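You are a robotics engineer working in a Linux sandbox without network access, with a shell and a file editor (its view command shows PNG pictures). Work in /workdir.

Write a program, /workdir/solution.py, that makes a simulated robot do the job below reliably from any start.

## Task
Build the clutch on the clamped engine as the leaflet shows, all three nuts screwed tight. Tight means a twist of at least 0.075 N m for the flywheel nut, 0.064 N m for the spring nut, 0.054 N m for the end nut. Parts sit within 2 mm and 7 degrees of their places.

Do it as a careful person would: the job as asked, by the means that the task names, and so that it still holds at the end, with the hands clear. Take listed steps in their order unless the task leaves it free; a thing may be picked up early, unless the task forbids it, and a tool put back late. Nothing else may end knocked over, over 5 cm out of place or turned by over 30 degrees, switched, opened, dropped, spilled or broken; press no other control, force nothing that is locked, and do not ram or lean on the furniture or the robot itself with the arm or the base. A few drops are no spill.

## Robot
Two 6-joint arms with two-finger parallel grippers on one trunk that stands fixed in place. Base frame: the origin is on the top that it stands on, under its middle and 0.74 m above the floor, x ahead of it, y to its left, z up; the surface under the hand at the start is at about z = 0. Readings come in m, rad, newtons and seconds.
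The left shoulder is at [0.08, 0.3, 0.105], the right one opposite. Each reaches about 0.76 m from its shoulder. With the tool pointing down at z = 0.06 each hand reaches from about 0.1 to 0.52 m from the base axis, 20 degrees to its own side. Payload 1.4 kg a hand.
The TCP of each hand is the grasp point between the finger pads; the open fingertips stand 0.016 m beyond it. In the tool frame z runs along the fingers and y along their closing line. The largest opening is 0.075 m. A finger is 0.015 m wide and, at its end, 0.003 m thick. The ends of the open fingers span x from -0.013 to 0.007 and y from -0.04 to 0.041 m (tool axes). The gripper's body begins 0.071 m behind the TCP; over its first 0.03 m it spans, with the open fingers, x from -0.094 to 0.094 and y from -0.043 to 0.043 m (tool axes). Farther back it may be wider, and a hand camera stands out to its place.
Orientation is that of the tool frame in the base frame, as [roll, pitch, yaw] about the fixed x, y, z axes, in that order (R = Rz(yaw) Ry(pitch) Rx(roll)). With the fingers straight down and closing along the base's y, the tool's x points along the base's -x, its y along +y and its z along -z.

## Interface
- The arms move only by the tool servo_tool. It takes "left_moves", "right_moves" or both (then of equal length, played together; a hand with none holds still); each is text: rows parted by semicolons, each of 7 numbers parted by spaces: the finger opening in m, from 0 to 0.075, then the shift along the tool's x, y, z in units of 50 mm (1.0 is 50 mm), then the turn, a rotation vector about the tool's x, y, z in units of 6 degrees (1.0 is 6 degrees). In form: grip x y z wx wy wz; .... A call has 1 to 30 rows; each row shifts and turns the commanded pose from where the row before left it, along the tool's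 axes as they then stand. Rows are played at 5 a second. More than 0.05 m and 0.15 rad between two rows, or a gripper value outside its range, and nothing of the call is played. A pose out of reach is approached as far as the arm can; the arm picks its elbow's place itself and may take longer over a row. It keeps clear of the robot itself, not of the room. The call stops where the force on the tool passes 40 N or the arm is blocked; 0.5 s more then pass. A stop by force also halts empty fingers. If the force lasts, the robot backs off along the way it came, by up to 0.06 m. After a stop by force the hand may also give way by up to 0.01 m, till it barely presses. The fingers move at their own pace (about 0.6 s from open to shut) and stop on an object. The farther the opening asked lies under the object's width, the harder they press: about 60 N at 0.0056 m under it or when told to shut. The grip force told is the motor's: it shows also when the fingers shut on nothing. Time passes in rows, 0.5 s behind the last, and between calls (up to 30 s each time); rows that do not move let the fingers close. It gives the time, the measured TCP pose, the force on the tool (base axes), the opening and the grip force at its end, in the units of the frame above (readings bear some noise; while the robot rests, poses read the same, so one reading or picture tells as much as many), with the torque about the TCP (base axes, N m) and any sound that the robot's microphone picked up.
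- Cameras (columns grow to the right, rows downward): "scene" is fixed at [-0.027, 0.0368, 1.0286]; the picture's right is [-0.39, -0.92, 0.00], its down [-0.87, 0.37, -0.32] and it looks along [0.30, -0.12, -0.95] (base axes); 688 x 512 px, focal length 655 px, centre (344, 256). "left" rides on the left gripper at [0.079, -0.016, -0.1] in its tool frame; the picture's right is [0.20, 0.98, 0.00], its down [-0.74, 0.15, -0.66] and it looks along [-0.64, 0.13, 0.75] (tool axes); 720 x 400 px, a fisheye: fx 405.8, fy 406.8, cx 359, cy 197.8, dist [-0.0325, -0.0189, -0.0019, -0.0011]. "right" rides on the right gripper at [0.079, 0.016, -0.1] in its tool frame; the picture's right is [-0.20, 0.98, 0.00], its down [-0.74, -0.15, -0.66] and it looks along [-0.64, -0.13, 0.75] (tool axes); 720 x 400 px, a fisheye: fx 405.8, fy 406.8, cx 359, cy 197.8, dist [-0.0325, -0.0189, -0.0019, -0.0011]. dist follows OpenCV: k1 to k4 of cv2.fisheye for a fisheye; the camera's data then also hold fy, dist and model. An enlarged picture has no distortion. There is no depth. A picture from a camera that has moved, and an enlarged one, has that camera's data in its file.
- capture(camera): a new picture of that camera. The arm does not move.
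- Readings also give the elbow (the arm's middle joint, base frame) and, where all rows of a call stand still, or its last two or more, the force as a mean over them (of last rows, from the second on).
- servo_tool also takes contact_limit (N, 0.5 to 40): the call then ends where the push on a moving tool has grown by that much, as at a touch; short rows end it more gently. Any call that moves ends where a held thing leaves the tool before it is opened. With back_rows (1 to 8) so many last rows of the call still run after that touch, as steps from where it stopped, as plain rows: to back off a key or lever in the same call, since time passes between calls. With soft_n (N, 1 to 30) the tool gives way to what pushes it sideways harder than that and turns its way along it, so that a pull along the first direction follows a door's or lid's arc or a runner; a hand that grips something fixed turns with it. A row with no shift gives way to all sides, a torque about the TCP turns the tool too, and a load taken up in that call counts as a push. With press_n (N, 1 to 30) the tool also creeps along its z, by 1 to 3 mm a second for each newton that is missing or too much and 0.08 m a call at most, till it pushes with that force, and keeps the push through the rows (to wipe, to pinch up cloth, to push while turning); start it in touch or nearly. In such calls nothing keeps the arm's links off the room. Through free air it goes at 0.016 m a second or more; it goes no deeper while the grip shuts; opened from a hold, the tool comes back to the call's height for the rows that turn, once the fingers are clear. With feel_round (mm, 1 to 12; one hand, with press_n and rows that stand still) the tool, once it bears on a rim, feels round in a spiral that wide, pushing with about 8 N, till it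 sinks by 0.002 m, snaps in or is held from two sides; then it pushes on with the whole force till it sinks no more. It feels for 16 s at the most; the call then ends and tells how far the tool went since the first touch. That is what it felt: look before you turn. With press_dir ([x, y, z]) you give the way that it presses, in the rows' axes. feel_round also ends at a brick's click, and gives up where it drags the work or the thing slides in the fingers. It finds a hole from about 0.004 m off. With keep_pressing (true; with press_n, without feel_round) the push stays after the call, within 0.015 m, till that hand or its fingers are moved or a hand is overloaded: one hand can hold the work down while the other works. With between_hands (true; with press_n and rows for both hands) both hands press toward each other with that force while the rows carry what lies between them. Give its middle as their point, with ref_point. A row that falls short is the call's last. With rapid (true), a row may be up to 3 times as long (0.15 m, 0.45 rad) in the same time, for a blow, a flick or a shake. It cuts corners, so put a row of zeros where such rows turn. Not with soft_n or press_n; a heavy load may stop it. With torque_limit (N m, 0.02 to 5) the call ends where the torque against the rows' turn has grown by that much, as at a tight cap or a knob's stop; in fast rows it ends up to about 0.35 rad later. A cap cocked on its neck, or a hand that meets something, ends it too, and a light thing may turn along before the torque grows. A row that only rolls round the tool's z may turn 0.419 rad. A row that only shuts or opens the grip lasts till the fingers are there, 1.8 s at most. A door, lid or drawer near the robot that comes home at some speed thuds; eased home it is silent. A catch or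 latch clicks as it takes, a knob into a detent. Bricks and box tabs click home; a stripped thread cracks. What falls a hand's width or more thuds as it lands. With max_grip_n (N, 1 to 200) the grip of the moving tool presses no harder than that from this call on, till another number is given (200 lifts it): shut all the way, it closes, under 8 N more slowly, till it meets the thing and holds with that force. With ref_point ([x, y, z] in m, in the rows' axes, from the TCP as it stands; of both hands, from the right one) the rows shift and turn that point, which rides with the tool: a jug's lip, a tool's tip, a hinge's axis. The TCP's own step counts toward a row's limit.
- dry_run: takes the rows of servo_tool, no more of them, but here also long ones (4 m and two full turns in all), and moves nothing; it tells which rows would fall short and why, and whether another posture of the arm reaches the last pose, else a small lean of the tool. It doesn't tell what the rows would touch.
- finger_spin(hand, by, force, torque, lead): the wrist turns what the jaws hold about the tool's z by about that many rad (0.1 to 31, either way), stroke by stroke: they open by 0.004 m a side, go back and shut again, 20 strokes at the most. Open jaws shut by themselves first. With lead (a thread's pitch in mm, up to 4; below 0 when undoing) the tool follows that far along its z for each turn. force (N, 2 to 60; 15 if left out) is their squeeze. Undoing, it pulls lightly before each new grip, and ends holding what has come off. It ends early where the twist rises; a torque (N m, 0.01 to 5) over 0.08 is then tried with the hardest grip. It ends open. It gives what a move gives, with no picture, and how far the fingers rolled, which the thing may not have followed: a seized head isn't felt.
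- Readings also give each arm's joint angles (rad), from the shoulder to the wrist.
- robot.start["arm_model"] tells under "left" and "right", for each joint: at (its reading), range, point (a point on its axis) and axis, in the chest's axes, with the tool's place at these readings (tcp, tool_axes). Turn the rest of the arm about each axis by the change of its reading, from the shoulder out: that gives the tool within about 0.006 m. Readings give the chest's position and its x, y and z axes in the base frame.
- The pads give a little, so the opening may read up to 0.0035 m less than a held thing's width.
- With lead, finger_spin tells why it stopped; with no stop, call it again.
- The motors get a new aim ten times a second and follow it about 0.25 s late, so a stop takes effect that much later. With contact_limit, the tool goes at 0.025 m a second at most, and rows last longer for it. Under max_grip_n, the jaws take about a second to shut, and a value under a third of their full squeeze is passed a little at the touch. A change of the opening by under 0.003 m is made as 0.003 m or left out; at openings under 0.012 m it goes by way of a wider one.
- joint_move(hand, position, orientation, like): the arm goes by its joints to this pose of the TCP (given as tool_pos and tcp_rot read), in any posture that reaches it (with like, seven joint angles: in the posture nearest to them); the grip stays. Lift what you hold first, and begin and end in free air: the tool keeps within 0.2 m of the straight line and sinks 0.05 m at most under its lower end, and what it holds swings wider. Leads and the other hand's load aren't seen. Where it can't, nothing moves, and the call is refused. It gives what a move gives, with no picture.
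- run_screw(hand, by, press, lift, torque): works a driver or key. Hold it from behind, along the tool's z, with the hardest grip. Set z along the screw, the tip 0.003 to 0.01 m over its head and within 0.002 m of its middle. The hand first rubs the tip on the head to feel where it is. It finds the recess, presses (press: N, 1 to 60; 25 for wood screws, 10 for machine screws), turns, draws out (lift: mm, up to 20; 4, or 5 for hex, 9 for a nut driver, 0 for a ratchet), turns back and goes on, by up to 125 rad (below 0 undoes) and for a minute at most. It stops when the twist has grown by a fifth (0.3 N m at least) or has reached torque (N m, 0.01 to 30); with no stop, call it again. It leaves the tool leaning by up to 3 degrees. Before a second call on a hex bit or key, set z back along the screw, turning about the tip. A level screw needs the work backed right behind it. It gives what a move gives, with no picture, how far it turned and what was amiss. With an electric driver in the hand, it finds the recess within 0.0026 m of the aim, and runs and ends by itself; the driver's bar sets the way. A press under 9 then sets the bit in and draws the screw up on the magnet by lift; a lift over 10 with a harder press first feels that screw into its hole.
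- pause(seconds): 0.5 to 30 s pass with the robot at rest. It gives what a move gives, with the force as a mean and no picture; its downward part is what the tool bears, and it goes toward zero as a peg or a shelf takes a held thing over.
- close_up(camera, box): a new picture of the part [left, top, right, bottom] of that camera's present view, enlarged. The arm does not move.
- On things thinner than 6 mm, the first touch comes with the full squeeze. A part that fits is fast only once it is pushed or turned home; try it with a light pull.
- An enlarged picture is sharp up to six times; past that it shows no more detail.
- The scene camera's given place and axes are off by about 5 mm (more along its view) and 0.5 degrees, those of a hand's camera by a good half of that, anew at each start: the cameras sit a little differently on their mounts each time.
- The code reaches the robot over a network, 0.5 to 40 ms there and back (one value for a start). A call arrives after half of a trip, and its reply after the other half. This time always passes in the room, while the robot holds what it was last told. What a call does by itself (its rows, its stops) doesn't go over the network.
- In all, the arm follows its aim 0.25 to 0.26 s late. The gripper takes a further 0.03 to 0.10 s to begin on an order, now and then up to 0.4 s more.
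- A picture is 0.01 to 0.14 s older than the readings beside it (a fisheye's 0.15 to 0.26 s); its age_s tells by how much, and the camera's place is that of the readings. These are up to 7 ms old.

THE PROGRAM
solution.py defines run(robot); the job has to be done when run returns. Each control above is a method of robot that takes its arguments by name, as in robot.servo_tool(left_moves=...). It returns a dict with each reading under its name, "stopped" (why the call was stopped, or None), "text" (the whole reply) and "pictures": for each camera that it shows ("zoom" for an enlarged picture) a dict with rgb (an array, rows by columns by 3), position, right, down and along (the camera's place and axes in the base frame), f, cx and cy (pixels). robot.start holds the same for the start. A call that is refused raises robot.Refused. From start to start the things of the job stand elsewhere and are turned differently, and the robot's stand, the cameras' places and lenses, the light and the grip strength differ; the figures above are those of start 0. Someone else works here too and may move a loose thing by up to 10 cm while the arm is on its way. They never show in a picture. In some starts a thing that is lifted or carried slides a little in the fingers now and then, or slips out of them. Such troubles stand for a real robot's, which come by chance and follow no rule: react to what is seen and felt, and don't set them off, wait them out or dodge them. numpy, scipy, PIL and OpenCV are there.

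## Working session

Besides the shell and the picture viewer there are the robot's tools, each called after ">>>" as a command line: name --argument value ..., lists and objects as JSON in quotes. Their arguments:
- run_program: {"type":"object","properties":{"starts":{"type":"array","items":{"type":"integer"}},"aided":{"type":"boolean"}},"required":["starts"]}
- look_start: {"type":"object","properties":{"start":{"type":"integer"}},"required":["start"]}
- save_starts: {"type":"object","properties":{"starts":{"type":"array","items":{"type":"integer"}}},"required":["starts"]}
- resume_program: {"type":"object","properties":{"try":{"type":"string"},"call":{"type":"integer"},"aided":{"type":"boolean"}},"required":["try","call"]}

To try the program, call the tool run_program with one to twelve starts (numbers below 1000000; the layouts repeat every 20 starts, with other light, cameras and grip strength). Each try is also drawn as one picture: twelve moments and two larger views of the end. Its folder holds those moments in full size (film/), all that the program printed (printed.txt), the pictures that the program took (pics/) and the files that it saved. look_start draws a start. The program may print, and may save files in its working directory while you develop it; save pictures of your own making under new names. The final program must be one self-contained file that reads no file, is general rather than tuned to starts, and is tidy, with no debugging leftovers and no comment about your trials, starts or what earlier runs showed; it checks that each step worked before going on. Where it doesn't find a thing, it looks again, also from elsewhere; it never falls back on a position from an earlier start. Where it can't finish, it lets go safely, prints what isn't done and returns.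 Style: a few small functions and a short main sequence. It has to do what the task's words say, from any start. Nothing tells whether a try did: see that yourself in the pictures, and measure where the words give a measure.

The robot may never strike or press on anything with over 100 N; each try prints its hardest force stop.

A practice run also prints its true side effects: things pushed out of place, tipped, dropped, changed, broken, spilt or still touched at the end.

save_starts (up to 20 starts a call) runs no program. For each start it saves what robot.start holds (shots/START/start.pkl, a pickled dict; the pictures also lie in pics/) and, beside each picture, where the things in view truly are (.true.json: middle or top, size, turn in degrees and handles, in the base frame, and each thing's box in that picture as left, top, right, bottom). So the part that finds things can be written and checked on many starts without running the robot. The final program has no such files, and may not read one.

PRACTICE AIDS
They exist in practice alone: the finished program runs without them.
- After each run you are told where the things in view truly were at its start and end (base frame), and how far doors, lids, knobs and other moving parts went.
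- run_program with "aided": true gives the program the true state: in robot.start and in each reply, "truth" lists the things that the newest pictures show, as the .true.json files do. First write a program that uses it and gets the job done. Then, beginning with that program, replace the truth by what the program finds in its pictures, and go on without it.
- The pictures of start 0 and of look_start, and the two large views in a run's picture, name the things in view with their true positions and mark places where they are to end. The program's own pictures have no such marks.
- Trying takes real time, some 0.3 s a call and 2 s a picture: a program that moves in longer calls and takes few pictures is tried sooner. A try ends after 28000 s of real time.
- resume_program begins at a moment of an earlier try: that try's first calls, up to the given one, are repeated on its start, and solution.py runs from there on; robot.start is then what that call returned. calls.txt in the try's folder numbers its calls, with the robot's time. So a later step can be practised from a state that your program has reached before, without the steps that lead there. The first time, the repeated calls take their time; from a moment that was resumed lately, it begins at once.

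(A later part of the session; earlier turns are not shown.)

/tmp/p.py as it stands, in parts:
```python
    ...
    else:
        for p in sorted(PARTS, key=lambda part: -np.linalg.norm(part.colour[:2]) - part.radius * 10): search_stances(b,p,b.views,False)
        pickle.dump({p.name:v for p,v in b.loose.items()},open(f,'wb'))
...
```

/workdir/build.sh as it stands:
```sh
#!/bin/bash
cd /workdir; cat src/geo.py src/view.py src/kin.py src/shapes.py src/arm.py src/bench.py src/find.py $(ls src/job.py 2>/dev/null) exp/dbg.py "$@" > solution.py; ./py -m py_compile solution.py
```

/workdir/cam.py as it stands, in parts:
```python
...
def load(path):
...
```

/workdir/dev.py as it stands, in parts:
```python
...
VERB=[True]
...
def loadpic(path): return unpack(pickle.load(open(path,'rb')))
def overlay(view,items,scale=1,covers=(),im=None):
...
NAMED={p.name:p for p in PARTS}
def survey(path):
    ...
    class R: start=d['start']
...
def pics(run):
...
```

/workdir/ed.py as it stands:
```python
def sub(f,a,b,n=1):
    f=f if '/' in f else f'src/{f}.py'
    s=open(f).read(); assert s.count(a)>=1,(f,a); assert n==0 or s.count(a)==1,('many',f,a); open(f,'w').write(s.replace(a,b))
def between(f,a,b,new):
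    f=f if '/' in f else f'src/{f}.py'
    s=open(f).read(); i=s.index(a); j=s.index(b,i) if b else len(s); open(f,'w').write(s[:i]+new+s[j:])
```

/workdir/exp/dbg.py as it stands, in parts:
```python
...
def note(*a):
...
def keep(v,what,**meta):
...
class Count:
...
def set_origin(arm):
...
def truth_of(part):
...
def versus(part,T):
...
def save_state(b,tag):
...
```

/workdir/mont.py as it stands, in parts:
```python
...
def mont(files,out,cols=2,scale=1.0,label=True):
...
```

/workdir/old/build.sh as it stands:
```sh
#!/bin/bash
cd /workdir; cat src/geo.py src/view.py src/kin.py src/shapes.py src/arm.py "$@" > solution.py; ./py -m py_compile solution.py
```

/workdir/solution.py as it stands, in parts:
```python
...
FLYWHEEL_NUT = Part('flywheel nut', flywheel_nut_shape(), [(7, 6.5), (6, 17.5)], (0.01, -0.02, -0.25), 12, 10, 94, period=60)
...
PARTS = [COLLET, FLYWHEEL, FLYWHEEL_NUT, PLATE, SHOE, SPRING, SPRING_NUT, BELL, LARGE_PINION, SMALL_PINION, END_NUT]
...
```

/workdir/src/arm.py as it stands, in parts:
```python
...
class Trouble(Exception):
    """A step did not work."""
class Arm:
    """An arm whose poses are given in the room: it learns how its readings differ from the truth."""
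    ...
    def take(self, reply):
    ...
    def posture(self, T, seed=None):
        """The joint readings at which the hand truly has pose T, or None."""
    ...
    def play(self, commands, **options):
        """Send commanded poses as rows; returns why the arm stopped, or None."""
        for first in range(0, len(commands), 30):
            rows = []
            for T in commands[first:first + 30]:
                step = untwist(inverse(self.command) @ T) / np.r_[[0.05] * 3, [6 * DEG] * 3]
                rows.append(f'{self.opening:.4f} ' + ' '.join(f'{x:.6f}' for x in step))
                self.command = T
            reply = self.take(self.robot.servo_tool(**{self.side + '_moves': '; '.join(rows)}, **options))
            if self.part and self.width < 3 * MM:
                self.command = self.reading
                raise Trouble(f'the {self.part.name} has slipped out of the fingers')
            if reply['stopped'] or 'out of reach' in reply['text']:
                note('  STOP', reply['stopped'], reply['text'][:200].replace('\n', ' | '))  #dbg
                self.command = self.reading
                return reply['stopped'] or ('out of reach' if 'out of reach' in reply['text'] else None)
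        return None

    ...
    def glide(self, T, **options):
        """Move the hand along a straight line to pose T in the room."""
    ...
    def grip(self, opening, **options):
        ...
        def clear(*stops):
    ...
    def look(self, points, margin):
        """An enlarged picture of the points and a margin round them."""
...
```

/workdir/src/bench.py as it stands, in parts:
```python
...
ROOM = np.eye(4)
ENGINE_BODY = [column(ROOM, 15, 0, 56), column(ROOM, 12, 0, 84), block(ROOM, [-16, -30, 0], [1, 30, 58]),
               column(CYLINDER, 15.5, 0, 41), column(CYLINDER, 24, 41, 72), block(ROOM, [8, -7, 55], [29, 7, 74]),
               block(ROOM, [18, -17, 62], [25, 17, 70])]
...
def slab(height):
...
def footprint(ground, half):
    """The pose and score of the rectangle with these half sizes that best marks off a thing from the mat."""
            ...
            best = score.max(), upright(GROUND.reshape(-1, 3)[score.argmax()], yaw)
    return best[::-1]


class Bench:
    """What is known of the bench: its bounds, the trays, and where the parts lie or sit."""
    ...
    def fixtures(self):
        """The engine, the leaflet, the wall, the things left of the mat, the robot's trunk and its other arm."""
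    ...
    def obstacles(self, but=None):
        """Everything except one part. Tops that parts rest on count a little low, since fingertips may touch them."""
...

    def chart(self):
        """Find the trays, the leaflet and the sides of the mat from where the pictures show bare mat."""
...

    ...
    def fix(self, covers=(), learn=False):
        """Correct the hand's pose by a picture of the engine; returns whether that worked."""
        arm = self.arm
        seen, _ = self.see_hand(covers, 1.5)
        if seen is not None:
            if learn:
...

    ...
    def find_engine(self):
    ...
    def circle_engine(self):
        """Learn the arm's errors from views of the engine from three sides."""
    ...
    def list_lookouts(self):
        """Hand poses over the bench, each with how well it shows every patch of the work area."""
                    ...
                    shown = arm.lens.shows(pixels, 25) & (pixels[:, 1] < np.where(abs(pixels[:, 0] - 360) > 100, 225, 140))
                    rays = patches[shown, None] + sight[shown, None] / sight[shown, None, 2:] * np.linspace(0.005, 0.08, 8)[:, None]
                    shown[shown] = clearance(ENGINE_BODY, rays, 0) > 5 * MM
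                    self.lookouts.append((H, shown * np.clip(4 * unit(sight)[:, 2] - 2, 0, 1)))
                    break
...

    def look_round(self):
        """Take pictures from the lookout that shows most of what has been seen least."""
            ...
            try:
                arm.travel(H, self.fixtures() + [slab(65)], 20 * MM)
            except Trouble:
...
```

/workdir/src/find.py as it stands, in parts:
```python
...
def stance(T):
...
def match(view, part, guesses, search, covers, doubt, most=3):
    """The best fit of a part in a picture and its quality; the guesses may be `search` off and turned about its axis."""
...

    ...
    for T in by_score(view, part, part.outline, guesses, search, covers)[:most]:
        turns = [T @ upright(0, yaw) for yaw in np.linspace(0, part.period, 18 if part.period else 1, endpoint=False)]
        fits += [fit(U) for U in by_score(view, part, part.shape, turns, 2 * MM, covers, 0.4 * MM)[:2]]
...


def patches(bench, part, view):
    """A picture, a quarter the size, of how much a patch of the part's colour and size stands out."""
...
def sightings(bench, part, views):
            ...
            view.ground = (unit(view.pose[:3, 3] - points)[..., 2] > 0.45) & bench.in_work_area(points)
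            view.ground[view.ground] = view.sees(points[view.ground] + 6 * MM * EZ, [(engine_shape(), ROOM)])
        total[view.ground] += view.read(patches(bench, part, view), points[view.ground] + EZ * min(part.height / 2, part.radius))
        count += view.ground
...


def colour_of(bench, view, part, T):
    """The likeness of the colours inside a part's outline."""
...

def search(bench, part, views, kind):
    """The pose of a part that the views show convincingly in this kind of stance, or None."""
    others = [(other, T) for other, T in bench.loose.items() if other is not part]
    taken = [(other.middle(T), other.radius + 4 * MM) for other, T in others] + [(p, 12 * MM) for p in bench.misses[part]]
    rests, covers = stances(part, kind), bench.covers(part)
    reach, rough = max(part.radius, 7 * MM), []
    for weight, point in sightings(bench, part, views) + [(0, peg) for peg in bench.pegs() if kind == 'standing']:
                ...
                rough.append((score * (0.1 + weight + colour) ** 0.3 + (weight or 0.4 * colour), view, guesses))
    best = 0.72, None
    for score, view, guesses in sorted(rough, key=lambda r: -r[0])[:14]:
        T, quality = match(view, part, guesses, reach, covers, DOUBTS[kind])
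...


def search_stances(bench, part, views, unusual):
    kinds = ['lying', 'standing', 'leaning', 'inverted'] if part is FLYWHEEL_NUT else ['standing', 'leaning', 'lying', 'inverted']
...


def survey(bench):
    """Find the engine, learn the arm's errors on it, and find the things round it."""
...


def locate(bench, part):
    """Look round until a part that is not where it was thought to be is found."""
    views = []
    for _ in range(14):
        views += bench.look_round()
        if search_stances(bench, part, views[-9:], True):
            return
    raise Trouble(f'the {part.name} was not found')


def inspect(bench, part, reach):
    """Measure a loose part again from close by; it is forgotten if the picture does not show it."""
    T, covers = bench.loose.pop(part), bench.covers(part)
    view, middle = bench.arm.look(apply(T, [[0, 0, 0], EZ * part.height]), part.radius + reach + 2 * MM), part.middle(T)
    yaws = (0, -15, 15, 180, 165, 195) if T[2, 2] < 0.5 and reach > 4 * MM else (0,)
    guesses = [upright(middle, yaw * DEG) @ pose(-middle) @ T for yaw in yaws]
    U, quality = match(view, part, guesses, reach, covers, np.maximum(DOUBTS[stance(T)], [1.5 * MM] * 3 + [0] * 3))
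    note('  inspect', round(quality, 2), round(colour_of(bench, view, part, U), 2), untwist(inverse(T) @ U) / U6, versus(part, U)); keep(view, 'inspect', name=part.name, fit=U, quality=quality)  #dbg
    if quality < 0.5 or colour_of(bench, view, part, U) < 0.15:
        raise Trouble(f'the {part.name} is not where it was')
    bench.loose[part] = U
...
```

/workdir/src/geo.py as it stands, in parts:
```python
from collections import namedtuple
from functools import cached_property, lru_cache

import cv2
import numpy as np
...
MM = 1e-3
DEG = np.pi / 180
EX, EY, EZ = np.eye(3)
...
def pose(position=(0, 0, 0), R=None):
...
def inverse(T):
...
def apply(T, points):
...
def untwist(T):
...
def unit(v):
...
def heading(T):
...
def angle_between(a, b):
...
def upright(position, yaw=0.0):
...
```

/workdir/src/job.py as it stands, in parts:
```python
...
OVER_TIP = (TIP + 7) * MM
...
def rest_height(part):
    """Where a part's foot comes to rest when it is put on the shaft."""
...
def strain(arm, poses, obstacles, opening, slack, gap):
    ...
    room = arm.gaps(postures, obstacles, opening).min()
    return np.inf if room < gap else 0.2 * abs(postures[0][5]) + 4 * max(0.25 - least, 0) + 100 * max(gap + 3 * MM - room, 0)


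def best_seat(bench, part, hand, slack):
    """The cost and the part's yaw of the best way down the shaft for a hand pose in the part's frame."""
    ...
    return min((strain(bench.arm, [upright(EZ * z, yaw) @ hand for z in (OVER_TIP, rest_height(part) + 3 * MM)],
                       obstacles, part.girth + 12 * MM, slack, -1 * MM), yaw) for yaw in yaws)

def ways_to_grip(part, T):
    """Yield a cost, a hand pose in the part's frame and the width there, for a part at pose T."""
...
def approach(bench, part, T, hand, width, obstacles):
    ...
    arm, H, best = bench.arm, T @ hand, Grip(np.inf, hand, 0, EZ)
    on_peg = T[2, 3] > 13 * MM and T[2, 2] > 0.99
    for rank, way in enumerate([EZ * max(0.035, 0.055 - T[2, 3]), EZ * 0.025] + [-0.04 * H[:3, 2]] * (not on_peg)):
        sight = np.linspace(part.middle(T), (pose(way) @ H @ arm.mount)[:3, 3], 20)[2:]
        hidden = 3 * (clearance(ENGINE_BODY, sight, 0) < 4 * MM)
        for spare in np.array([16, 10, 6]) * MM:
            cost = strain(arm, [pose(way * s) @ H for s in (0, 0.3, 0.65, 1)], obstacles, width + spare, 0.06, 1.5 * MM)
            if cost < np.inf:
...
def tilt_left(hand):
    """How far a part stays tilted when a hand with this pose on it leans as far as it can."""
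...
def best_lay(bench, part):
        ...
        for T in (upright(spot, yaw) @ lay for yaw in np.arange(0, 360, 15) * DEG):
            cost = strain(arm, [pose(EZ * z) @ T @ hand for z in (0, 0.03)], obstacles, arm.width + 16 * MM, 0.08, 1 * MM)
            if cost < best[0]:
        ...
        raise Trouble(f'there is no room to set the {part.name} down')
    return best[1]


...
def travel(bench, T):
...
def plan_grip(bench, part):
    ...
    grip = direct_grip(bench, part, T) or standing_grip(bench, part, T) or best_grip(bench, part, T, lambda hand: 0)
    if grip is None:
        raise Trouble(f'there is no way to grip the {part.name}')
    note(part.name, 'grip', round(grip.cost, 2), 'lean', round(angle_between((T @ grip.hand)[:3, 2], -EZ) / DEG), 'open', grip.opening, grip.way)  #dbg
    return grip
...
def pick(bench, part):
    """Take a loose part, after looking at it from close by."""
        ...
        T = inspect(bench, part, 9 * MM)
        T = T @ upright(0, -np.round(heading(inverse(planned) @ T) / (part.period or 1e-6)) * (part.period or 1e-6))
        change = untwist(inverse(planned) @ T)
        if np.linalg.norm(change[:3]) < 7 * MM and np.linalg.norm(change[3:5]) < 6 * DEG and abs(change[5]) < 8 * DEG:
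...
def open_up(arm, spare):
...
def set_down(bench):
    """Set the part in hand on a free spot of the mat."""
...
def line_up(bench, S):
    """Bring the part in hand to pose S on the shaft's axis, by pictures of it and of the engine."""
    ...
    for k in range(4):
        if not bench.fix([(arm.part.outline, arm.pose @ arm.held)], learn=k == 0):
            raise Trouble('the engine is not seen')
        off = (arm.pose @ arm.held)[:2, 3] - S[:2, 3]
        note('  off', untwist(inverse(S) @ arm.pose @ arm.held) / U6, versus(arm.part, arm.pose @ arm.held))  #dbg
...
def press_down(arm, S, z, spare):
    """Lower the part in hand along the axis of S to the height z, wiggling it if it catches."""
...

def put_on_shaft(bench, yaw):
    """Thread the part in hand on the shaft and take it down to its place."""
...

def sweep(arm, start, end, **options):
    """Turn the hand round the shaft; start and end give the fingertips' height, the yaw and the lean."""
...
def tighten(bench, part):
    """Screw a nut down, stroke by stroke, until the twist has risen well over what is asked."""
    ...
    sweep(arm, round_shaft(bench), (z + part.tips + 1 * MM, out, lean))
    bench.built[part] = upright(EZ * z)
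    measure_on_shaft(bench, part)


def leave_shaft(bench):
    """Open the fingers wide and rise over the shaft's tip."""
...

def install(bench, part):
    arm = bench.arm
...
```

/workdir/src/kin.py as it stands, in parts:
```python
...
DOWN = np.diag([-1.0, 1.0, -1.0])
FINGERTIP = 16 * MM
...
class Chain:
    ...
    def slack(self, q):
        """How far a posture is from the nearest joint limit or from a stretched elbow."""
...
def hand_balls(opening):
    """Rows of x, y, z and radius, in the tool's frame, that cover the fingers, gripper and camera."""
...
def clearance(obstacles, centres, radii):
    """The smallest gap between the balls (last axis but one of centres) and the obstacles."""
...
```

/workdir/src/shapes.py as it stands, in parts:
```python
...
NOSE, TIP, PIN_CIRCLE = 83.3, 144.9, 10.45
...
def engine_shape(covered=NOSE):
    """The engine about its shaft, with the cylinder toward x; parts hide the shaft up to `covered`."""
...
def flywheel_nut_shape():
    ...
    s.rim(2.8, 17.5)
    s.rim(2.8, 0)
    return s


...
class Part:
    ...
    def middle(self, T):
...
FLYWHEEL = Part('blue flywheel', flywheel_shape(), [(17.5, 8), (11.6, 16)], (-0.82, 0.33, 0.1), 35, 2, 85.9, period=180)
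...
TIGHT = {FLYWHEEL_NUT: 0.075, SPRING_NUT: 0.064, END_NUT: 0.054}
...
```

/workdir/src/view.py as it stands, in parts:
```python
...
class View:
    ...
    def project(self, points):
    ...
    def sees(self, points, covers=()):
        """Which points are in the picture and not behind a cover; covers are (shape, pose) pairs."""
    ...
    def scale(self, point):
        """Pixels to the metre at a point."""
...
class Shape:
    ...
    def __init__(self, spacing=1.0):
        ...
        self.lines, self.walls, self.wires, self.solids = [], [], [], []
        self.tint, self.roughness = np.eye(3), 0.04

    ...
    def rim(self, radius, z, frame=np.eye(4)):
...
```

```bash
cd /workdir; cat > /tmp/a.py <<'E'
from dev import *
run='024_start9'; VERB[0]=False
b,C,T=survey(run); b.arm.part=None; b.chart(); b.loose={NAMED[k]:v for k,v in pickle.load(open(f'/tmp/loose_{run}.pkl','rb')).items()}
for q in PARTS[:2]: b.loose.pop(q); b.built[q]=upright(EZ*q.seat,0.7)
p=FLYWHEEL_NUT; T=b.loose[p]; O=b.obstacles(p); R=[]; print(T[:3,2],p.middle(T))
for c,hand,w in ways_to_grip(p,T):
    H=T@hand; B=hand_balls(w+6*MM); g=np.array([clearance([o],apply(H,B[:,:3]),B[:,3]) for o in O])
    if b.arm.chain.slack(b.arm.posture(H))>0.06: R.append((g.min(),g.argmin(),c,H,np.sort(g)[:3],np.argsort(g)[:3]))
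for g,i,c,H,a,bb in sorted(R,key=lambda r:-r[0])[:10]: print(a*1000,bb,round(c,2),H[:3,2],H[:3,1],round(heading(H@pose(R=DOWN))/DEG))
E
./py /tmp/a.py
```

```text
[-0.89 -0.46 -0.06] [0.03 0.03 0.02]
[0.85 1.42 1.89] [4 3 8] 2.27 [ 0.38 -0.36 -0.85] [-0.37  0.78 -0.5 ] 31
[0.78 1.53 1.71] [3 8 4] 2.44 [ 0.52 -0.27 -0.81] [-0.37  0.78 -0.5 ] 36
[0.68 1.75 2.34] [4 8 3] 3.7 [ 0.52 -0.27 -0.81] [-0.37  0.78 -0.5 ] 36
[0.67 0.7  1.69] [4 3 8] 3.41 [ 0.06 -0.52 -0.85] [-0.37  0.78 -0.5 ] 21
[0.65 2.11 3.01] [4 8 3] 3.53 [ 0.38 -0.36 -0.85] [-0.37  0.78 -0.5 ] 31
[0.62 2.74 3.31] [4 8 3] 3.35 [ 0.22 -0.45 -0.87] [-0.37  0.78 -0.5 ] 26
[0.56 1.15 2.32] [3 4 8] 3.23 [ 0.22 -0.45 -0.87] [-0.37  0.78 -0.5 ] 26
[0.44 1.88 2.52] [4 3 8] 2.09 [ 0.22 -0.45 -0.87] [-0.37  0.78 -0.5 ] 26
[0.32 2.11 3.48] [4 8 3] 3.53 [ 0.06 -0.52 -0.85] [-0.37  0.78 -0.5 ] 21
[0.21 1.89 2.  ] [4 8 3] 2.27 [ 0.06 -0.52 -0.85] [-0.37  0.78 -0.5 ] 21
```

```bash
cd /workdir; ./py - <<'E'
from ed import *
sub('job',"""    return np.inf if room < gap else 0.2 * abs(postures[0][5]) + 4 * max(0.25 - least, 0) + 100 * max(gap + 3 * MM - room, 0)""",
"""    cramped = np.interp(room - gap, [0, 1.5 * MM, 4.5 * MM], [2.3, 0.3, 0], left=np.inf)
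    return cramped + 0.2 * abs(postures[0][5]) + 4 * max(0.25 - least, 0)""")
sub('job',"obstacles, part.girth + 12 * MM, slack, -1 * MM)","obstacles, part.girth + 12 * MM, slack, -2 * MM)")
sub('job',"width + spare, 0.06, 1.5 * MM)","width + spare, 0.06, 0)")
sub('job',"arm.width + 16 * MM, 0.08, 1 * MM)","arm.width + 16 * MM, 0.08, 0)")
sub('job',"""    on_peg = T[2, 3] > 13 * MM and T[2, 2] > 0.99
    for rank, way in enumerate([EZ * max(0.035, 0.055 - T[2, 3]), EZ * 0.025] + [-0.04 * H[:3, 2]] * (not on_peg)):
""","""    on_peg = T[2, 3] > 13 * MM and T[2, 2] > 0.99
    ways = [EZ * max(0.035, 0.055 - T[2, 3]), EZ * 0.025] + [-0.04 * H[:3, 2]] * (not on_peg)
    for rank, way in enumerate([EZ * (OVER_TIP - T[2, 3])] if T[2, 3] > NOSE * MM else ways):
""")
sub('arm',"""                self.command = self.reading
                raise Trouble(f'the {self.part.name} has slipped out of the fingers')
""","""                lost, self.part, self.command = self.part, None, self.reading
                raise Trouble(f'the {lost.name} is no longer in the fingers')
""")
between('find',"def survey(bench):","def inspect(","""def locate(bench, part):
    \"\"\"Survey the bench afresh, and go on looking from elsewhere until the part is found.\"\"\"
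    bench.views, bench.unseen[:] = bench.views[:0 if bench.loose or bench.built else None], 1
    while np.mean(bench.unseen > 0.5) > 0.03 and len(bench.views) < 30:
        bench.look_round()
    bench.loose = {}
    bench.chart()
    for other in sorted(PARTS, key=lambda part: -np.linalg.norm(part.colour[:2]) - part.radius * 10):
        if other not in bench.built:
            search_stances(bench, other, bench.views, other is part)
    for _ in range(6):
        if part in bench.loose or search_stances(bench, part, bench.look_round() + bench.look_round(), True):
            return
    bench.misses[part].clear()
    raise Trouble(f'the {part.name} was not found')


""")
sub('find',"""        raise Trouble(f'the {part.name} is not where it was')""","""        bench.misses[part].append(middle)
        raise Trouble(f'the {part.name} is not where it was')""")
sub('bench',"arm.travel(H, self.fixtures() + [slab(65)], 20 * MM)","arm.travel(H, self.obstacles() + [slab(65)], 20 * MM)")
sub('bench',"""        arm = self.arm
        arm.grip(0.013)
""","""        arm, arm.correction = self.arm, np.eye(4)
        arm.grip(0.013)
""")
sub('job',"""        if not bench.fix([(arm.part.outline, arm.pose @ arm.held)], learn=k == 0):
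            raise Trouble('the engine is not seen')
""","""        bench.fix([(arm.part.outline, arm.pose @ arm.held)], learn=k == 0)
""")
between('job',"def put_on_shaft(","def sweep(","""def pass_edge(bench, yaw, edge, end):
    \"\"\"Take the part in hand past an edge on the shaft, down to the height `end`; returns whether it got there.\"\"\"
    arm, first = bench.arm, max(edge - 6 * MM, end)
    for side in np.array([0, 1, -1, 2, -2]) * MM:
        S = upright(side * unit(arm.pose[:3, 0] * [1, 1, 0]) + EZ * (edge + 3.5 * MM), yaw)
        arm.glide(S @ inverse(arm.held), step=4 * MM)
        line_up(bench, S)
        if press_down(arm, S, first, 2 * MM) and (first == end or press_down(arm, upright(0, yaw), end, 2 * MM)):
            return True
    return False


def put_on_shaft(bench, yaw):
    \"\"\"Thread the part in hand on the shaft, take it down to its place and let go.\"\"\"
    arm, part = bench.arm, bench.arm.part
    travel(bench, upright(EZ * OVER_TIP, yaw) @ inverse(arm.held))
    try:
        if not pass_edge(bench, yaw, TIP * MM, part.meets + 3 * MM if part.meets else rest_height(part)):
            raise Trouble(f'the {part.name} does not go on the shaft')
        if part.meets:
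            pass_edge(bench, yaw, part.meets, part.seat)
        open_up(arm, 12 * MM)
    finally:
        if arm.part is None:
            bench.built[part] = upright(EZ * rest_height(part), yaw)


def measure_on_shaft(bench, part):
    \"\"\"Find how high a part sits on the shaft, and how it is turned; returns whether it is seen there.\"\"\"
    arm, T, covers = bench.arm, bench.built[part], bench.covers(part)[1:]
    bench.fix()
    for top in (T[2, 3] + 10 * MM, TIP * MM + 3 * MM):
        view = arm.look([EZ * part.seat, EZ * (top + part.height)], part.radius + 4 * MM)
        guesses = [upright(EZ * z, heading(T)) for z in np.arange(part.seat, top, 2.5 * MM)]
        U, quality = match(view, part, guesses, 2 * MM, covers, np.r_[0.7 * MM, 0.7 * MM, 2 * MM, 0.02, 0.02, 0.1])
        eye, ray = view.pose[:3, 3], part.middle(U) - view.pose[:3, 3]
        middle = eye - ray * (eye[:2] @ ray[:2]) / (ray[:2] @ ray[:2])
        note('  on shaft', part.name, round(quality, 2), round(colour_of(bench, view, part, U), 2), untwist(U) / U6, 'z', round((middle[2] - part.height / 2) / MM, 1), versus(part, upright(EZ * (middle[2] - part.height / 2), heading(U)))); keep(view, 'seat', name=part.name, fit=U, quality=quality)  #dbg
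        if quality > 0.5 and np.hypot(*middle[:2]) < 2.5 * MM:
            bench.built[part] = upright(EZ * (middle[2] - part.height / 2), heading(U))
            return True
    return False


""")
between('job',"def install(bench, part):",None,"""def secure(bench, part):
    \"\"\"See that a part has come to its place on the shaft, and screw it tight if it is a nut.\"\"\"
    bench.arm.grip(part.girth + 20 * MM)
    if not measure_on_shaft(bench, part):
        del bench.built[part]
        raise Trouble(f'the {part.name} is not on the shaft')
    if bench.built[part][2, 3] > rest_height(part) + 2.5 * MM:
        bench.loose[part] = bench.built.pop(part)
        raise Trouble(f'the {part.name} has not come down to its place')
    if part in TIGHT:
        tighten(bench, part)
    if part is FLYWHEEL_NUT:
        measure_on_shaft(bench, FLYWHEEL)


def back_off(bench):
    \"\"\"If the hand is round the shaft, take it, and what it holds, up over the tip.\"\"\"
    arm = bench.arm
    arm.command, tips = arm.reading, apply(arm.pose, EZ * FINGERTIP)
    if np.hypot(*tips[:2]) < 20 * MM and arm.part:
        arm.glide(pose(EZ * max(OVER_TIP - (arm.pose @ arm.held)[2, 3], 0)) @ arm.pose, step=6 * MM)
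    elif np.hypot(*tips[:2]) < 20 * MM:
        leave_shaft(bench)


def advance(bench, part):
    \"\"\"Take the next step with a part; returns whether it is done.\"\"\"
    arm = bench.arm
    if arm.part:
        set_down(bench)
    if part not in bench.built:
        if part not in bench.loose:
            locate(bench, part)
        pick(bench, part)
        cost, yaw = best_seat(bench, part, inverse(arm.held), 0.03)
        if cost == np.inf or tilt_left(inverse(arm.held)):
            return False
        put_on_shaft(bench, yaw)
    secure(bench, part)
    return True


def install(bench, part):
    \"\"\"Get one part to its place, starting over from wherever a mishap leaves it.\"\"\"
    for _ in range(12):
        try:
            back_off(bench)
            if advance(bench, part):
                return
        except Trouble as trouble:
            note('TROUBLE', trouble, truth_of(part))  #dbg
            print(f'Trying again: {trouble}.')
    raise Trouble(f'the {part.name} could not be fitted')
""")
sub('job',"""    bench.built[part] = upright(EZ * z)
    measure_on_shaft(bench, part)
""","""    bench.built[part] = upright(EZ * z)
    measure_on_shaft(bench, part)
""")
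E
cat > exp/j1.py <<'E'
def run(robot):
    robot=Count(robot); arm=Arm(robot,'right'); arm.take(robot.pause(seconds=0.5)); arm.command=arm.reading
    b=Bench(arm); b.find_engine(); b.circle_engine(); set_origin(arm); b.list_lookouts()
    go(b,0)
E
cat >> exp/dbg.py <<'E'
def go(b,first,last=11):
    import traceback
    try:
        for i,part in list(enumerate(PARTS))[first:last]:
            install(b,part); save_state(b,f'{i+1:02d}')
        back_off(b); note('DONE')
    except Exception: note(traceback.format_exc()); print(traceback.format_exc()[-300:])
E
./build.sh exp/j1.py; ./py /tmp/p.py 024_start9
```

```text
024_start9 11
  err [-0.57  0.1   0.98] 93.46008326123514
flywheel nut grip 4.65 lean 30 open 0.02 [-0.01  0.02  0.03]
     aside -29.93971683495226 at [ 1.26 -0.71  9.89]
   lay [-216.  224.    7.] 90.00000000000001 hand lean 3.4600832612351247 58.460083261235134
flywheel nut grip 2.39 lean 44 open 0.03 [0.   0.   0.05]
     aside 9.09995733781918e-15 at [ 0.36 -0.2   6.62]
   lay [-216.    224.      9.92] 11.00000000000006 hand lean 34.99999999999999 11.000000000000021
flywheel nut grip 0.71 lean 20 open 0.028 [0.   0.   0.06]
     aside 0.0 at [-0.94 -1.63 10.68]
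      t 25.9
```

>>> run_program --starts '[0,3]' --aided true

```text
start 0: the program ran to its end; ended at 668 s after 306 calls; force stops 0; side effects: none; picture: runs/027_start0/film.png
truly, at the start (base frame, m): brass collet middle [0.295, 0.071, 0.021], turned -65.0 degrees; blue flywheel middle [0.413, -0.06, 0.008], turned -106.0 degrees; pressure plate middle [0.295, 0.019, 0.019], turned 10.0 degrees; yellow clutch shoe middle [0.186, -0.234, 0.02], turned 26.0 degrees; clutch spring middle [0.256, 0.089, 0.005], turned -136.0 degrees; two-speed clutch bell middle [0.191, 0.039, 0.021], turned 110.0 degrees; large pinion middle [0.285, -0.249, 0.021], turned 126.0 degrees; small pinion middle [0.395, 0.019, 0.021], turned 160.0 degrees; flywheel nut middle [0.349, -0.423, 0.007], turned 171.0 degrees; spring nut middle [0.235, -0.241, 0.021], turned -99.0 degrees; end nut middle [0.345, 0.071, 0.022], turned -90.0 degrees; short coil spring middle [0.379, 0.238, 0.032], turned 120.0 degrees; thin spring collar middle [0.379, 0.288, 0.013], turned -90.0 degrees; thick spring collar middle [0.427, 0.288, 0.016], turned -90.0 degrees; long coil spring middle [0.427, 0.238, 0.034], turned -20.0 degrees; spring cup middle [0.379, 0.338, 0.015], turned -90.0 degrees
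truly, at the end (base frame, m): brass collet middle [0.335, -0.13, 0.088], turned -92.0 degrees; blue flywheel middle [0.336, -0.13, 0.094], turned -105.0 degrees; pressure plate middle [0.295, 0.019, 0.019], turned 10.0 degrees; yellow clutch shoe middle [0.186, -0.234, 0.02], turned 26.0 degrees; clutch spring middle [0.256, 0.089, 0.005], turned -136.0 degrees; two-speed clutch bell middle [0.191, 0.039, 0.021], turned 110.0 degrees; large pinion middle [0.285, -0.249, 0.021], turned 126.0 degrees; small pinion middle [0.395, 0.019, 0.021], turned 160.0 degrees; spring nut middle [0.235, -0.241, 0.021], turned -99.0 degrees; end nut middle [0.345, 0.071, 0.022], turned -90.0 degrees; short coil spring middle [0.379, 0.238, 0.032], turned 120.0 degrees; thin spring collar middle [0.379, 0.288, 0.013], turned -90.0 degrees; thick spring collar middle [0.427, 0.288, 0.016], turned -90.0 degrees; long coil spring middle [0.427, 0.238, 0.034], turned -20.0 degrees; spring cup middle [0.379, 0.338, 0.015], turned -90.0 degrees; spring cup middle [0.427, 0.338, 0.015], turned -90.0 degrees
Trying again: the flywheel nut is not where it was.
Trying again: the flywheel nut is not where it was.
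Trying again: there is no way to grip the flywheel nut.
Trying again: there is no way to grip the flywheel nut.
Trying again: there is no way to grip the flywheel nut.
Trying again: there is no way to grip the flywheel nut.
Trying again: there is no way to grip the flywheel nut.
Trying again: there is no way to grip the flywheel nut.
Trying again: there is no way to grip the flywheel nut.
Trying again: there is no way to grip the flywheel nut.
Trying again: there is no way to grip the flywheel nut.
Trying again: there is no way to grip the flywheel nut.
raceback (most recent call last):
  File "solution.py", line 1770, in go
    install(b,part); save_state(b,f'{i+1:02d}')
    ~~~~~~~^^^^^^^^
  File "solution.py", line 1721, in install
    raise Trouble(f'the {part.name} could not be fitted')
<run_path>.Trouble: the flywheel nut could not be fitted

start 3: the program ran to its end; ended at 184 s after 101 calls; force stops 0; side effects: cl wheel is still touched; picture: runs/027_start3/film.png
truly, at the start (base frame, m): brass collet middle [0.219, -0.006, 0.021], turned -72.0 degrees; blue flywheel middle [0.291, -0.23, 0.016], turned -84.0 degrees; pressure plate middle [0.213, -0.058, 0.019], turned 3.0 degrees; yellow clutch shoe middle [0.278, -0.314, 0.02], turned 2.0 degrees; clutch spring middle [0.238, 0.113, 0.005], turned 24.0 degrees; two-speed clutch bell middle [0.154, 0.07, 0.021], turned -16.0 degrees; large pinion middle [0.362, -0.369, 0.021], turned 102.0 degrees; small pinion middle [0.312, -0.07, 0.021], turned 153.0 degrees; spring nut middle [0.32, -0.342, 0.021], turned -123.0 degrees; end nut middle [0.269, -0.013, 0.022], turned -97.0 degrees; spring cup middle [0.377, 0.288, 0.015], turned -90.0 degrees; thick spring collar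 middle [0.377, 0.238, 0.016], turned -90.0 degrees; spring cup middle [0.329, 0.288, 0.015], turned -90.0 degrees; thin spring collar middle [0.329, 0.238, 0.013], turned -90.0 degrees; long coil spring middle [0.377, 0.188, 0.034], turned -20.0 degrees; short coil spring middle [0.329, 0.188, 0.032], turned 120.0 degrees
truly, at the end (base frame, m): brass collet middle [0.285, -0.18, 0.088], turned -105.0 degrees; blue flywheel middle [0.284, -0.18, 0.16], turned -148.0 degrees; pressure plate middle [0.213, -0.058, 0.019], turned 3.0 degrees; yellow clutch shoe middle [0.278, -0.314, 0.02], turned 2.0 degrees; clutch spring middle [0.238, 0.113, 0.005], turned 24.0 degrees; two-speed clutch bell middle [0.154, 0.07, 0.021], turned -16.0 degrees; large pinion middle [0.362, -0.369, 0.021], turned 102.0 degrees; small pinion middle [0.312, -0.07, 0.021], turned 153.0 degrees; flywheel nut middle [0.144, -0.132, 0.007], turned 149.0 degrees; spring nut middle [0.32, -0.342, 0.021], turned -123.0 degrees; end nut middle [0.269, -0.013, 0.022], turned -97.0 degrees; spring cup middle [0.377, 0.288, 0.015], turned -90.0 degrees; thick spring collar middle [0.377, 0.238, 0.016], turned -90.0 degrees; spring cup middle [0.329, 0.288, 0.015], turned -90.0 degrees; thin spring collar middle [0.329, 0.238, 0.013], turned -90.0 degrees; long coil spring middle [0.377, 0.188, 0.034], turned -20.0 degrees
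Trying again: a pose is out of reach.
solution.py:1517: RuntimeWarning: invalid value encountered in arccos
  note('lay', part.middle(T) / MM, 'tilt', round(np.arccos(T[2, 2]) / DEG))  #dbg
vance
    set_down(bench)
    ~~~~~~~~^^^^^^^
  File "solution.py", line 1517, in set_down
    note('lay', part.middle(T) / MM, 'tilt', round(np.arccos(T[2, 2]) / DEG))  #dbg
                                             ~~~~~^^^^^^^^^^^^^^^^^^^^^^^^^^
ValueError: cannot convert float NaN to integer
```

```bash
cd /workdir; cat > lg <<'E'
#!/bin/bash
# lg RUN FROM_PATTERN [exclude]
cd /workdir; sed -n "/${2:-.}/,\$p" runs/$1/log.txt | grep -v "   search\|lookout\|${3:-zzzz}" | cut -c1-${W:-170}
E
chmod +x lg; ./lg 027_start0 'STATE 02' '^.*found [^f]' | head -70; ./lg 027_start3 'STATE 01'
```

```text
[138 233] STATE 02 call 138 real 167 cpu 42
[140 237] flywheel nut grip 0.61 lean 20 open 0.03 [0.   0.   0.05]
[144 251]   inspect 0.64 0.87 [-0.55  0.69 -2.79  1.11  0.39 58.83] <err -0.7 -0.6 0.2 yaw -12 z-2 t94>
[148 256]   inspect 0.45 0.87 [-0.25 -1.33 -1.02  1.36  1.98 52.64] <err -0.5 0.5 -1.1 yaw -16 z-2 t94>
[148 256] TROUBLE the flywheel nut is not where it was <z-2 y171 t94>
[193 327] chart [ 0.01 -0.    0.  ] (np.float64(-0.36099999999999993), np.float64(0.3460000000000007)) [212.  -74.    0.    0.    0.   -7.5] [-104.31 -138.64    0.      0
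[235 494] found flywheel nut leaning [  7.17 150.35  14.  ] <err -6.8 443.3 7.0 yaw 12 z-2 t94>
[235 494] flywheel nut grip 1.06 lean 51 open 0.028 [0.   0.   0.05]
[239 533]   inspect 0.16 0.82 [ 0.38  6.13 -3.06  1.42 -0.76 22.1 ] <err -1.0 440.1 6.9 yaw -28 z-2 t94>
[239 533] TROUBLE the flywheel nut is not where it was <z-2 y171 t94>
[295 622] chart [ 0.01 -0.    0.  ] (np.float64(-0.36299999999999993), np.float64(0.3480000000000007)) [212.  -82.    0.    0.    0.   -7.5] [  9.19 175.93   0.     0.   
[306 668] found flywheel nut lying [243.01 137.07   6.87] <err 229.0 430.1 -0.1 yaw 28 z-2 t94>
[306 668] TROUBLE there is no way to grip the flywheel nut <z-2 y171 t94>
[306 668] TROUBLE there is no way to grip the flywheel nut <z-2 y171 t94>
[306 668] TROUBLE there is no way to grip the flywheel nut <z-2 y171 t94>
[306 668] TROUBLE there is no way to grip the flywheel nut <z-2 y171 t94>
[306 668] TROUBLE there is no way to grip the flywheel nut <z-2 y171 t94>
[306 668] TROUBLE there is no way to grip the flywheel nut <z-2 y171 t94>
[306 668] TROUBLE there is no way to grip the flywheel nut <z-2 y171 t94>
[306 668] TROUBLE there is no way to grip the flywheel nut <z-2 y171 t94>
[306 668] TROUBLE there is no way to grip the flywheel nut <z-2 y171 t94>
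[306 668] TROUBLE there is no way to grip the flywheel nut <z-2 y171 t94>
[306 668] Traceback (most recent call last):
  File "solution.py", line 1770, in go
    install(b,part); save_state(b,f'{i+1:02d}')
    ~~~~~~~^^^^^^^^
  File "solution.py", line 1721, in install
    raise Trouble(f'the {part.name} could not be fitted')
<run_path>.Trouble: the flywheel nut could not be fitted

[79 143] STATE 01 call 79 real 99 cpu 23
[81 147] blue flywheel grip 1.43 lean 15 open 0.051 [0.   0.   0.05]
[84 161]   engine 0.79 [ 0.13  1.59  0.35 -0.11 -0.1  -0.17]
[85 161]   inspect 0.83 0.8 [ 0.72 -0.8  -0.98  0.52  0.13  1.6 ] <err 0.5 -0.1 -0.4 yaw 2 z8 t0>
[89 165]   inspect 0.8 0.85 [ 0.97  0.11  0.65 -0.4  -0.03  0.2 ] <err 0.2 0.9 0.2 yaw 2 z8 t0>
[91 168]   at [-0.12  0.69 -0.48 -0.14 -0.26 -0.07] [1.  0.1 0.4]
[95 174]   held 0.79 [ 1.22 -0.25  0.29  0.27 -1.33  0.05] y 0.14 0.035 <err -0.3 1.9 0.4 yaw 2 z51 t1>
[99 183]   held 0.63 [  0.22   0.05   0.05  -1.62   0.7  170.09] y 0.11 0.035 <err 0.0 -0.2 -0.5 yaw 1 z146 t1>
[100 183]   engine 0.75 [ 0.33 -0.48  0.32 -0.03  0.15 -0.03]
[100 183]   off [ -0.12   0.49  -2.12  -0.25  -0.49 170.31] <err -0.4 0.2 -0.7 yaw 1 z146 t1>
[100 183] TROUBLE a pose is out of reach <z146 y-148 t1>
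[101 184] Traceback (most recent call last):
  File "solution.py", line 1770, in go
    install(b,part); save_state(b,f'{i+1:02d}')
    ~~~~~~~^^^^^^^^
  File "solution.py", line 1716, in install
    if advance(bench, part):
       ~~~~~~~^^^^^^^^^^^^^
  File "solution.py", line 1698, in advance
    set_down(bench)
    ~~~~~~~~^^^^^^^
  File "solution.py", line 1517, in set_down
    note('lay', part.middle(T) / MM, 'tilt', round(np.arccos(T[2, 2]) / DEG))  #dbg
                                             ~~~~~^^^^^^^^^^^^^^^^^^^^^^^^^^
ValueError: cannot convert float NaN to integer
```

```bash
cd /workdir; grep 'search flywheel nut' runs/027_start0/log.txt | cut -c1-100 | awk '$7>0.55'; cat > /tmp/a.py <<'E'
from dev import *
F=pics('027_start0'); ims=[]
for i in sorted(F)[-3:-1]:
    v=loadpic(F[i]); m=v.meta
    c=v.project(FLYWHEEL_NUT.middle(m['fit'])).astype(int); r=int(v.scale(m['fit'][:3,3])*0.013); print(v.scale(m['fit'][:3,3]))
    for items in ([],[(FLYWHEEL_NUT.shape,m['fit'])]):
        im=overlay(v,items,2); im=cv2.warpAffine(im,np.float32([[1,0,2*(r-c[0])],[0,1,2*(r-c[1])]]),(4*r,4*r)); ims.append(cv2.resize(im,(450,450),interpolation=cv2.INTER_AREA))
mont(ims,'v/a.png',4)
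E
./py /tmp/a.py
```

```text
[60 93]    search flywheel nut 0.72 0.69 [  13.66 -293.91    6.43]
[60 93]    search flywheel nut 0.68 0.78 [  11.9  -296.03    6.43]
[193 327]    search flywheel nut 0.47 0.61 [ 34.9  343.09  16.58]
[193 327]    search flywheel nut 0.44 0.65 [ 41.07 344.25  10.8 ]
[214 414]    search flywheel nut 0.44 0.56 [ 131.38 -224.06    7.36]
[214 414]    search flywheel nut 0.4 0.58 [ 130.51 -209.79   12.78]
[225 462]    search flywheel nut 0.31 0.64 [ 40.98 351.7    5.18]
[235 494]    search flywheel nut 0.64 0.6 [  2.59 146.6   25.53]
[235 494]    search flywheel nut 0.64 0.74 [  7.17 150.35  14.  ]
[235 494]    search flywheel nut 0.46 0.58 [ 28.97 348.32  12.53]
[295 622]    search flywheel nut 0.52 0.62 [-44.4  341.46  14.26]
[306 668]    search flywheel nut 0.42 0.78 [243.01 137.07   6.87]
12586.589845946966
15933.55479844111
```

View /workdir/v/a.png

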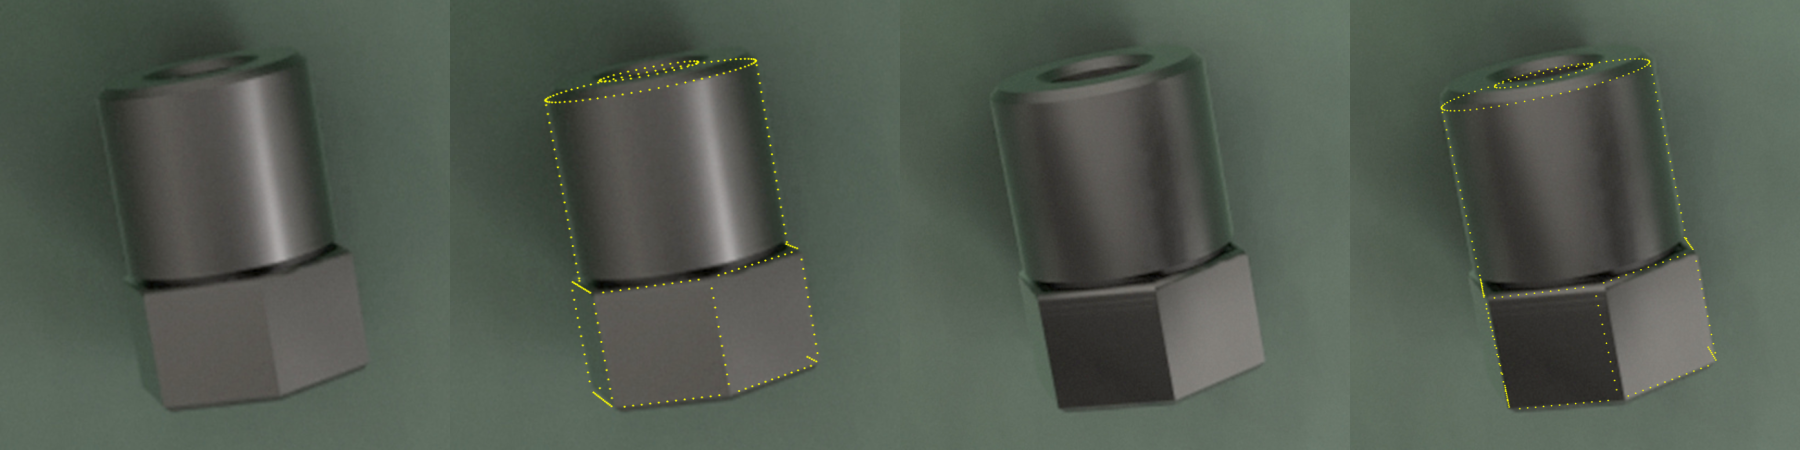

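```bash
cd /workdir; ./py - <<'E'
from ed import *
sub('find',"np.linspace(0, part.period, 18 if part.period else 1, endpoint=False)]","(np.arange(-9, 9) * part.period / 18 if part.period else [0])]")
sub('job',"""        T = T @ upright(0, -np.round(heading(inverse(planned) @ T) / (part.period or 1e-6)) * (part.period or 1e-6))
""","")
sub('shapes',"""    s.rim(2.8, 0)
""","""    s.rim(2.8, 0)
    s.roughness = 0.12
""")
sub('view',"np.eye(3), 0.04","np.eye(3), 0.06")
sub('job',"round(np.arccos(T[2, 2]) / DEG))  #dbg","round(angle_between(T[:3, 2], EZ) / DEG))  #dbg")
sub('find',"""    taken = [(other.middle(T), other.radius + 4 * MM) for other, T in others] + [(p, 12 * MM) for p in bench.misses[part]]
""","""    taken = [(other.middle(T), other.radius + 4 * MM) for other, T in others]
    taken += [(a, 12 * MM) for a, b in combinations(bench.misses[part], 2) if np.linalg.norm(a - b) < 12 * MM]
""")
sub('geo',"from functools import cached_property, lru_cache\n","from functools import cached_property, lru_cache\nfrom itertools import combinations\n")
sub('job',"""    if grip is None:
        raise""","""    if grip is None:
        bench.misses[part].append(part.middle(bench.loose.pop(part)))
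        raise""")
sub('bench',"""    def chart(self):""","""    def in_sight(self, eye, points):
        \"\"\"Which points an eye sees past the fixtures.\"\"\"
        rays = points[:, None] + unit(eye - points)[:, None] * np.arange(0.008, 0.14, 0.008)[:, None]
        return clearance(self.fixtures(), rays, 0) > 0

    def chart(self):""")
sub('bench',"""                    rays = patches[shown, None] + sight[shown, None] / sight[shown, None, 2:] * np.linspace(0.005, 0.08, 8)[:, None]
                    shown[shown] = clearance(ENGINE_BODY, rays, 0) > 5 * MM
""","""                    shown[shown] = self.in_sight(arm.lens.pose[:3, 3], patches[shown], 5 * MM)
""")
sub('bench',"def in_sight(self, eye, points):","def in_sight(self, eye, points, margin=0.0):"); sub('bench',"rays, 0) > 0\n","rays, 0) > margin\n")
sub('find',"""            view.ground[view.ground] = view.sees(points[view.ground] + 6 * MM * EZ, [(engine_shape(), ROOM)])
""","""            view.ground[view.ground] = view.sees(points[view.ground] + 6 * MM * EZ)
            view.ground[view.ground] = bench.in_sight(view.pose[:3, 3], points[view.ground] + 6 * MM * EZ)
""")
sub('find',"def search(bench, part, views, kind):\n    \"\"\"The pose of a part that the views show convincingly in this kind of stance, or None.\"\"\"","def search(bench, part, views, kind):\n    \"\"\"The quality and pose of the best fit that the views give for a part in this kind of stance.\"\"\"")
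sub('find',"    best = 0.72, None\n","    best = 0.0, None\n"); sub('find',"    return best[1]\n","    return best\n")
between('find',"def search_stances(","def inspect(","""def search_stances(bench, part, views, count, least):
    \"\"\"Search the views for a part in its `count` likeliest stances; returns whether a fit is better than `least`.\"\"\"
    kinds = ['lying', 'standing', 'leaning', 'inverted'] if part is FLYWHEEL_NUT else ['standing', 'leaning', 'lying', 'inverted']
    for rank, kind in enumerate(kinds[:count]):
        quality, T = search(bench, part, views, kind)
        if quality - 0.02 * rank > least:
            least, bench.loose[part] = quality, T
            note('found', part.name, kind, round(quality, 2), part.middle(T) / MM, versus(part, T))  #dbg
        if least > 0.77:
            break
    return part in bench.loose


def locate(bench, part):
    \"\"\"Survey the bench afresh, and go on looking from elsewhere until the part is found.\"\"\"
    bench.views, bench.unseen[:] = [] if bench.bare is not None else bench.views, 1
    while np.mean(bench.unseen > 0.5) > 0.03 and len(bench.views) < 30:
        bench.look_round()
    bench.loose = {}
    bench.chart()
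    for other in sorted(PARTS, key=lambda part: -np.linalg.norm(part.colour[:2]) - part.radius * 10):
        if other not in bench.built:
            search_stances(bench, other, bench.views, 4 if other is part else 2, 0.68)
    for least in np.linspace(0.68, 0.58, 6):
        if part in bench.loose or search_stances(bench, part, bench.look_round() + bench.look_round(), 4, least):
            return
    bench.misses[part].clear()
    raise Trouble(f'the {part.name} was not found')


""")
E
sed -i 's/search_stances(b,p,b.views,False)/search_stances(b,p,b.views,2,0.68)/' /tmp/p.py
./build.sh exp/j1.py
```

```text
(no output)
```

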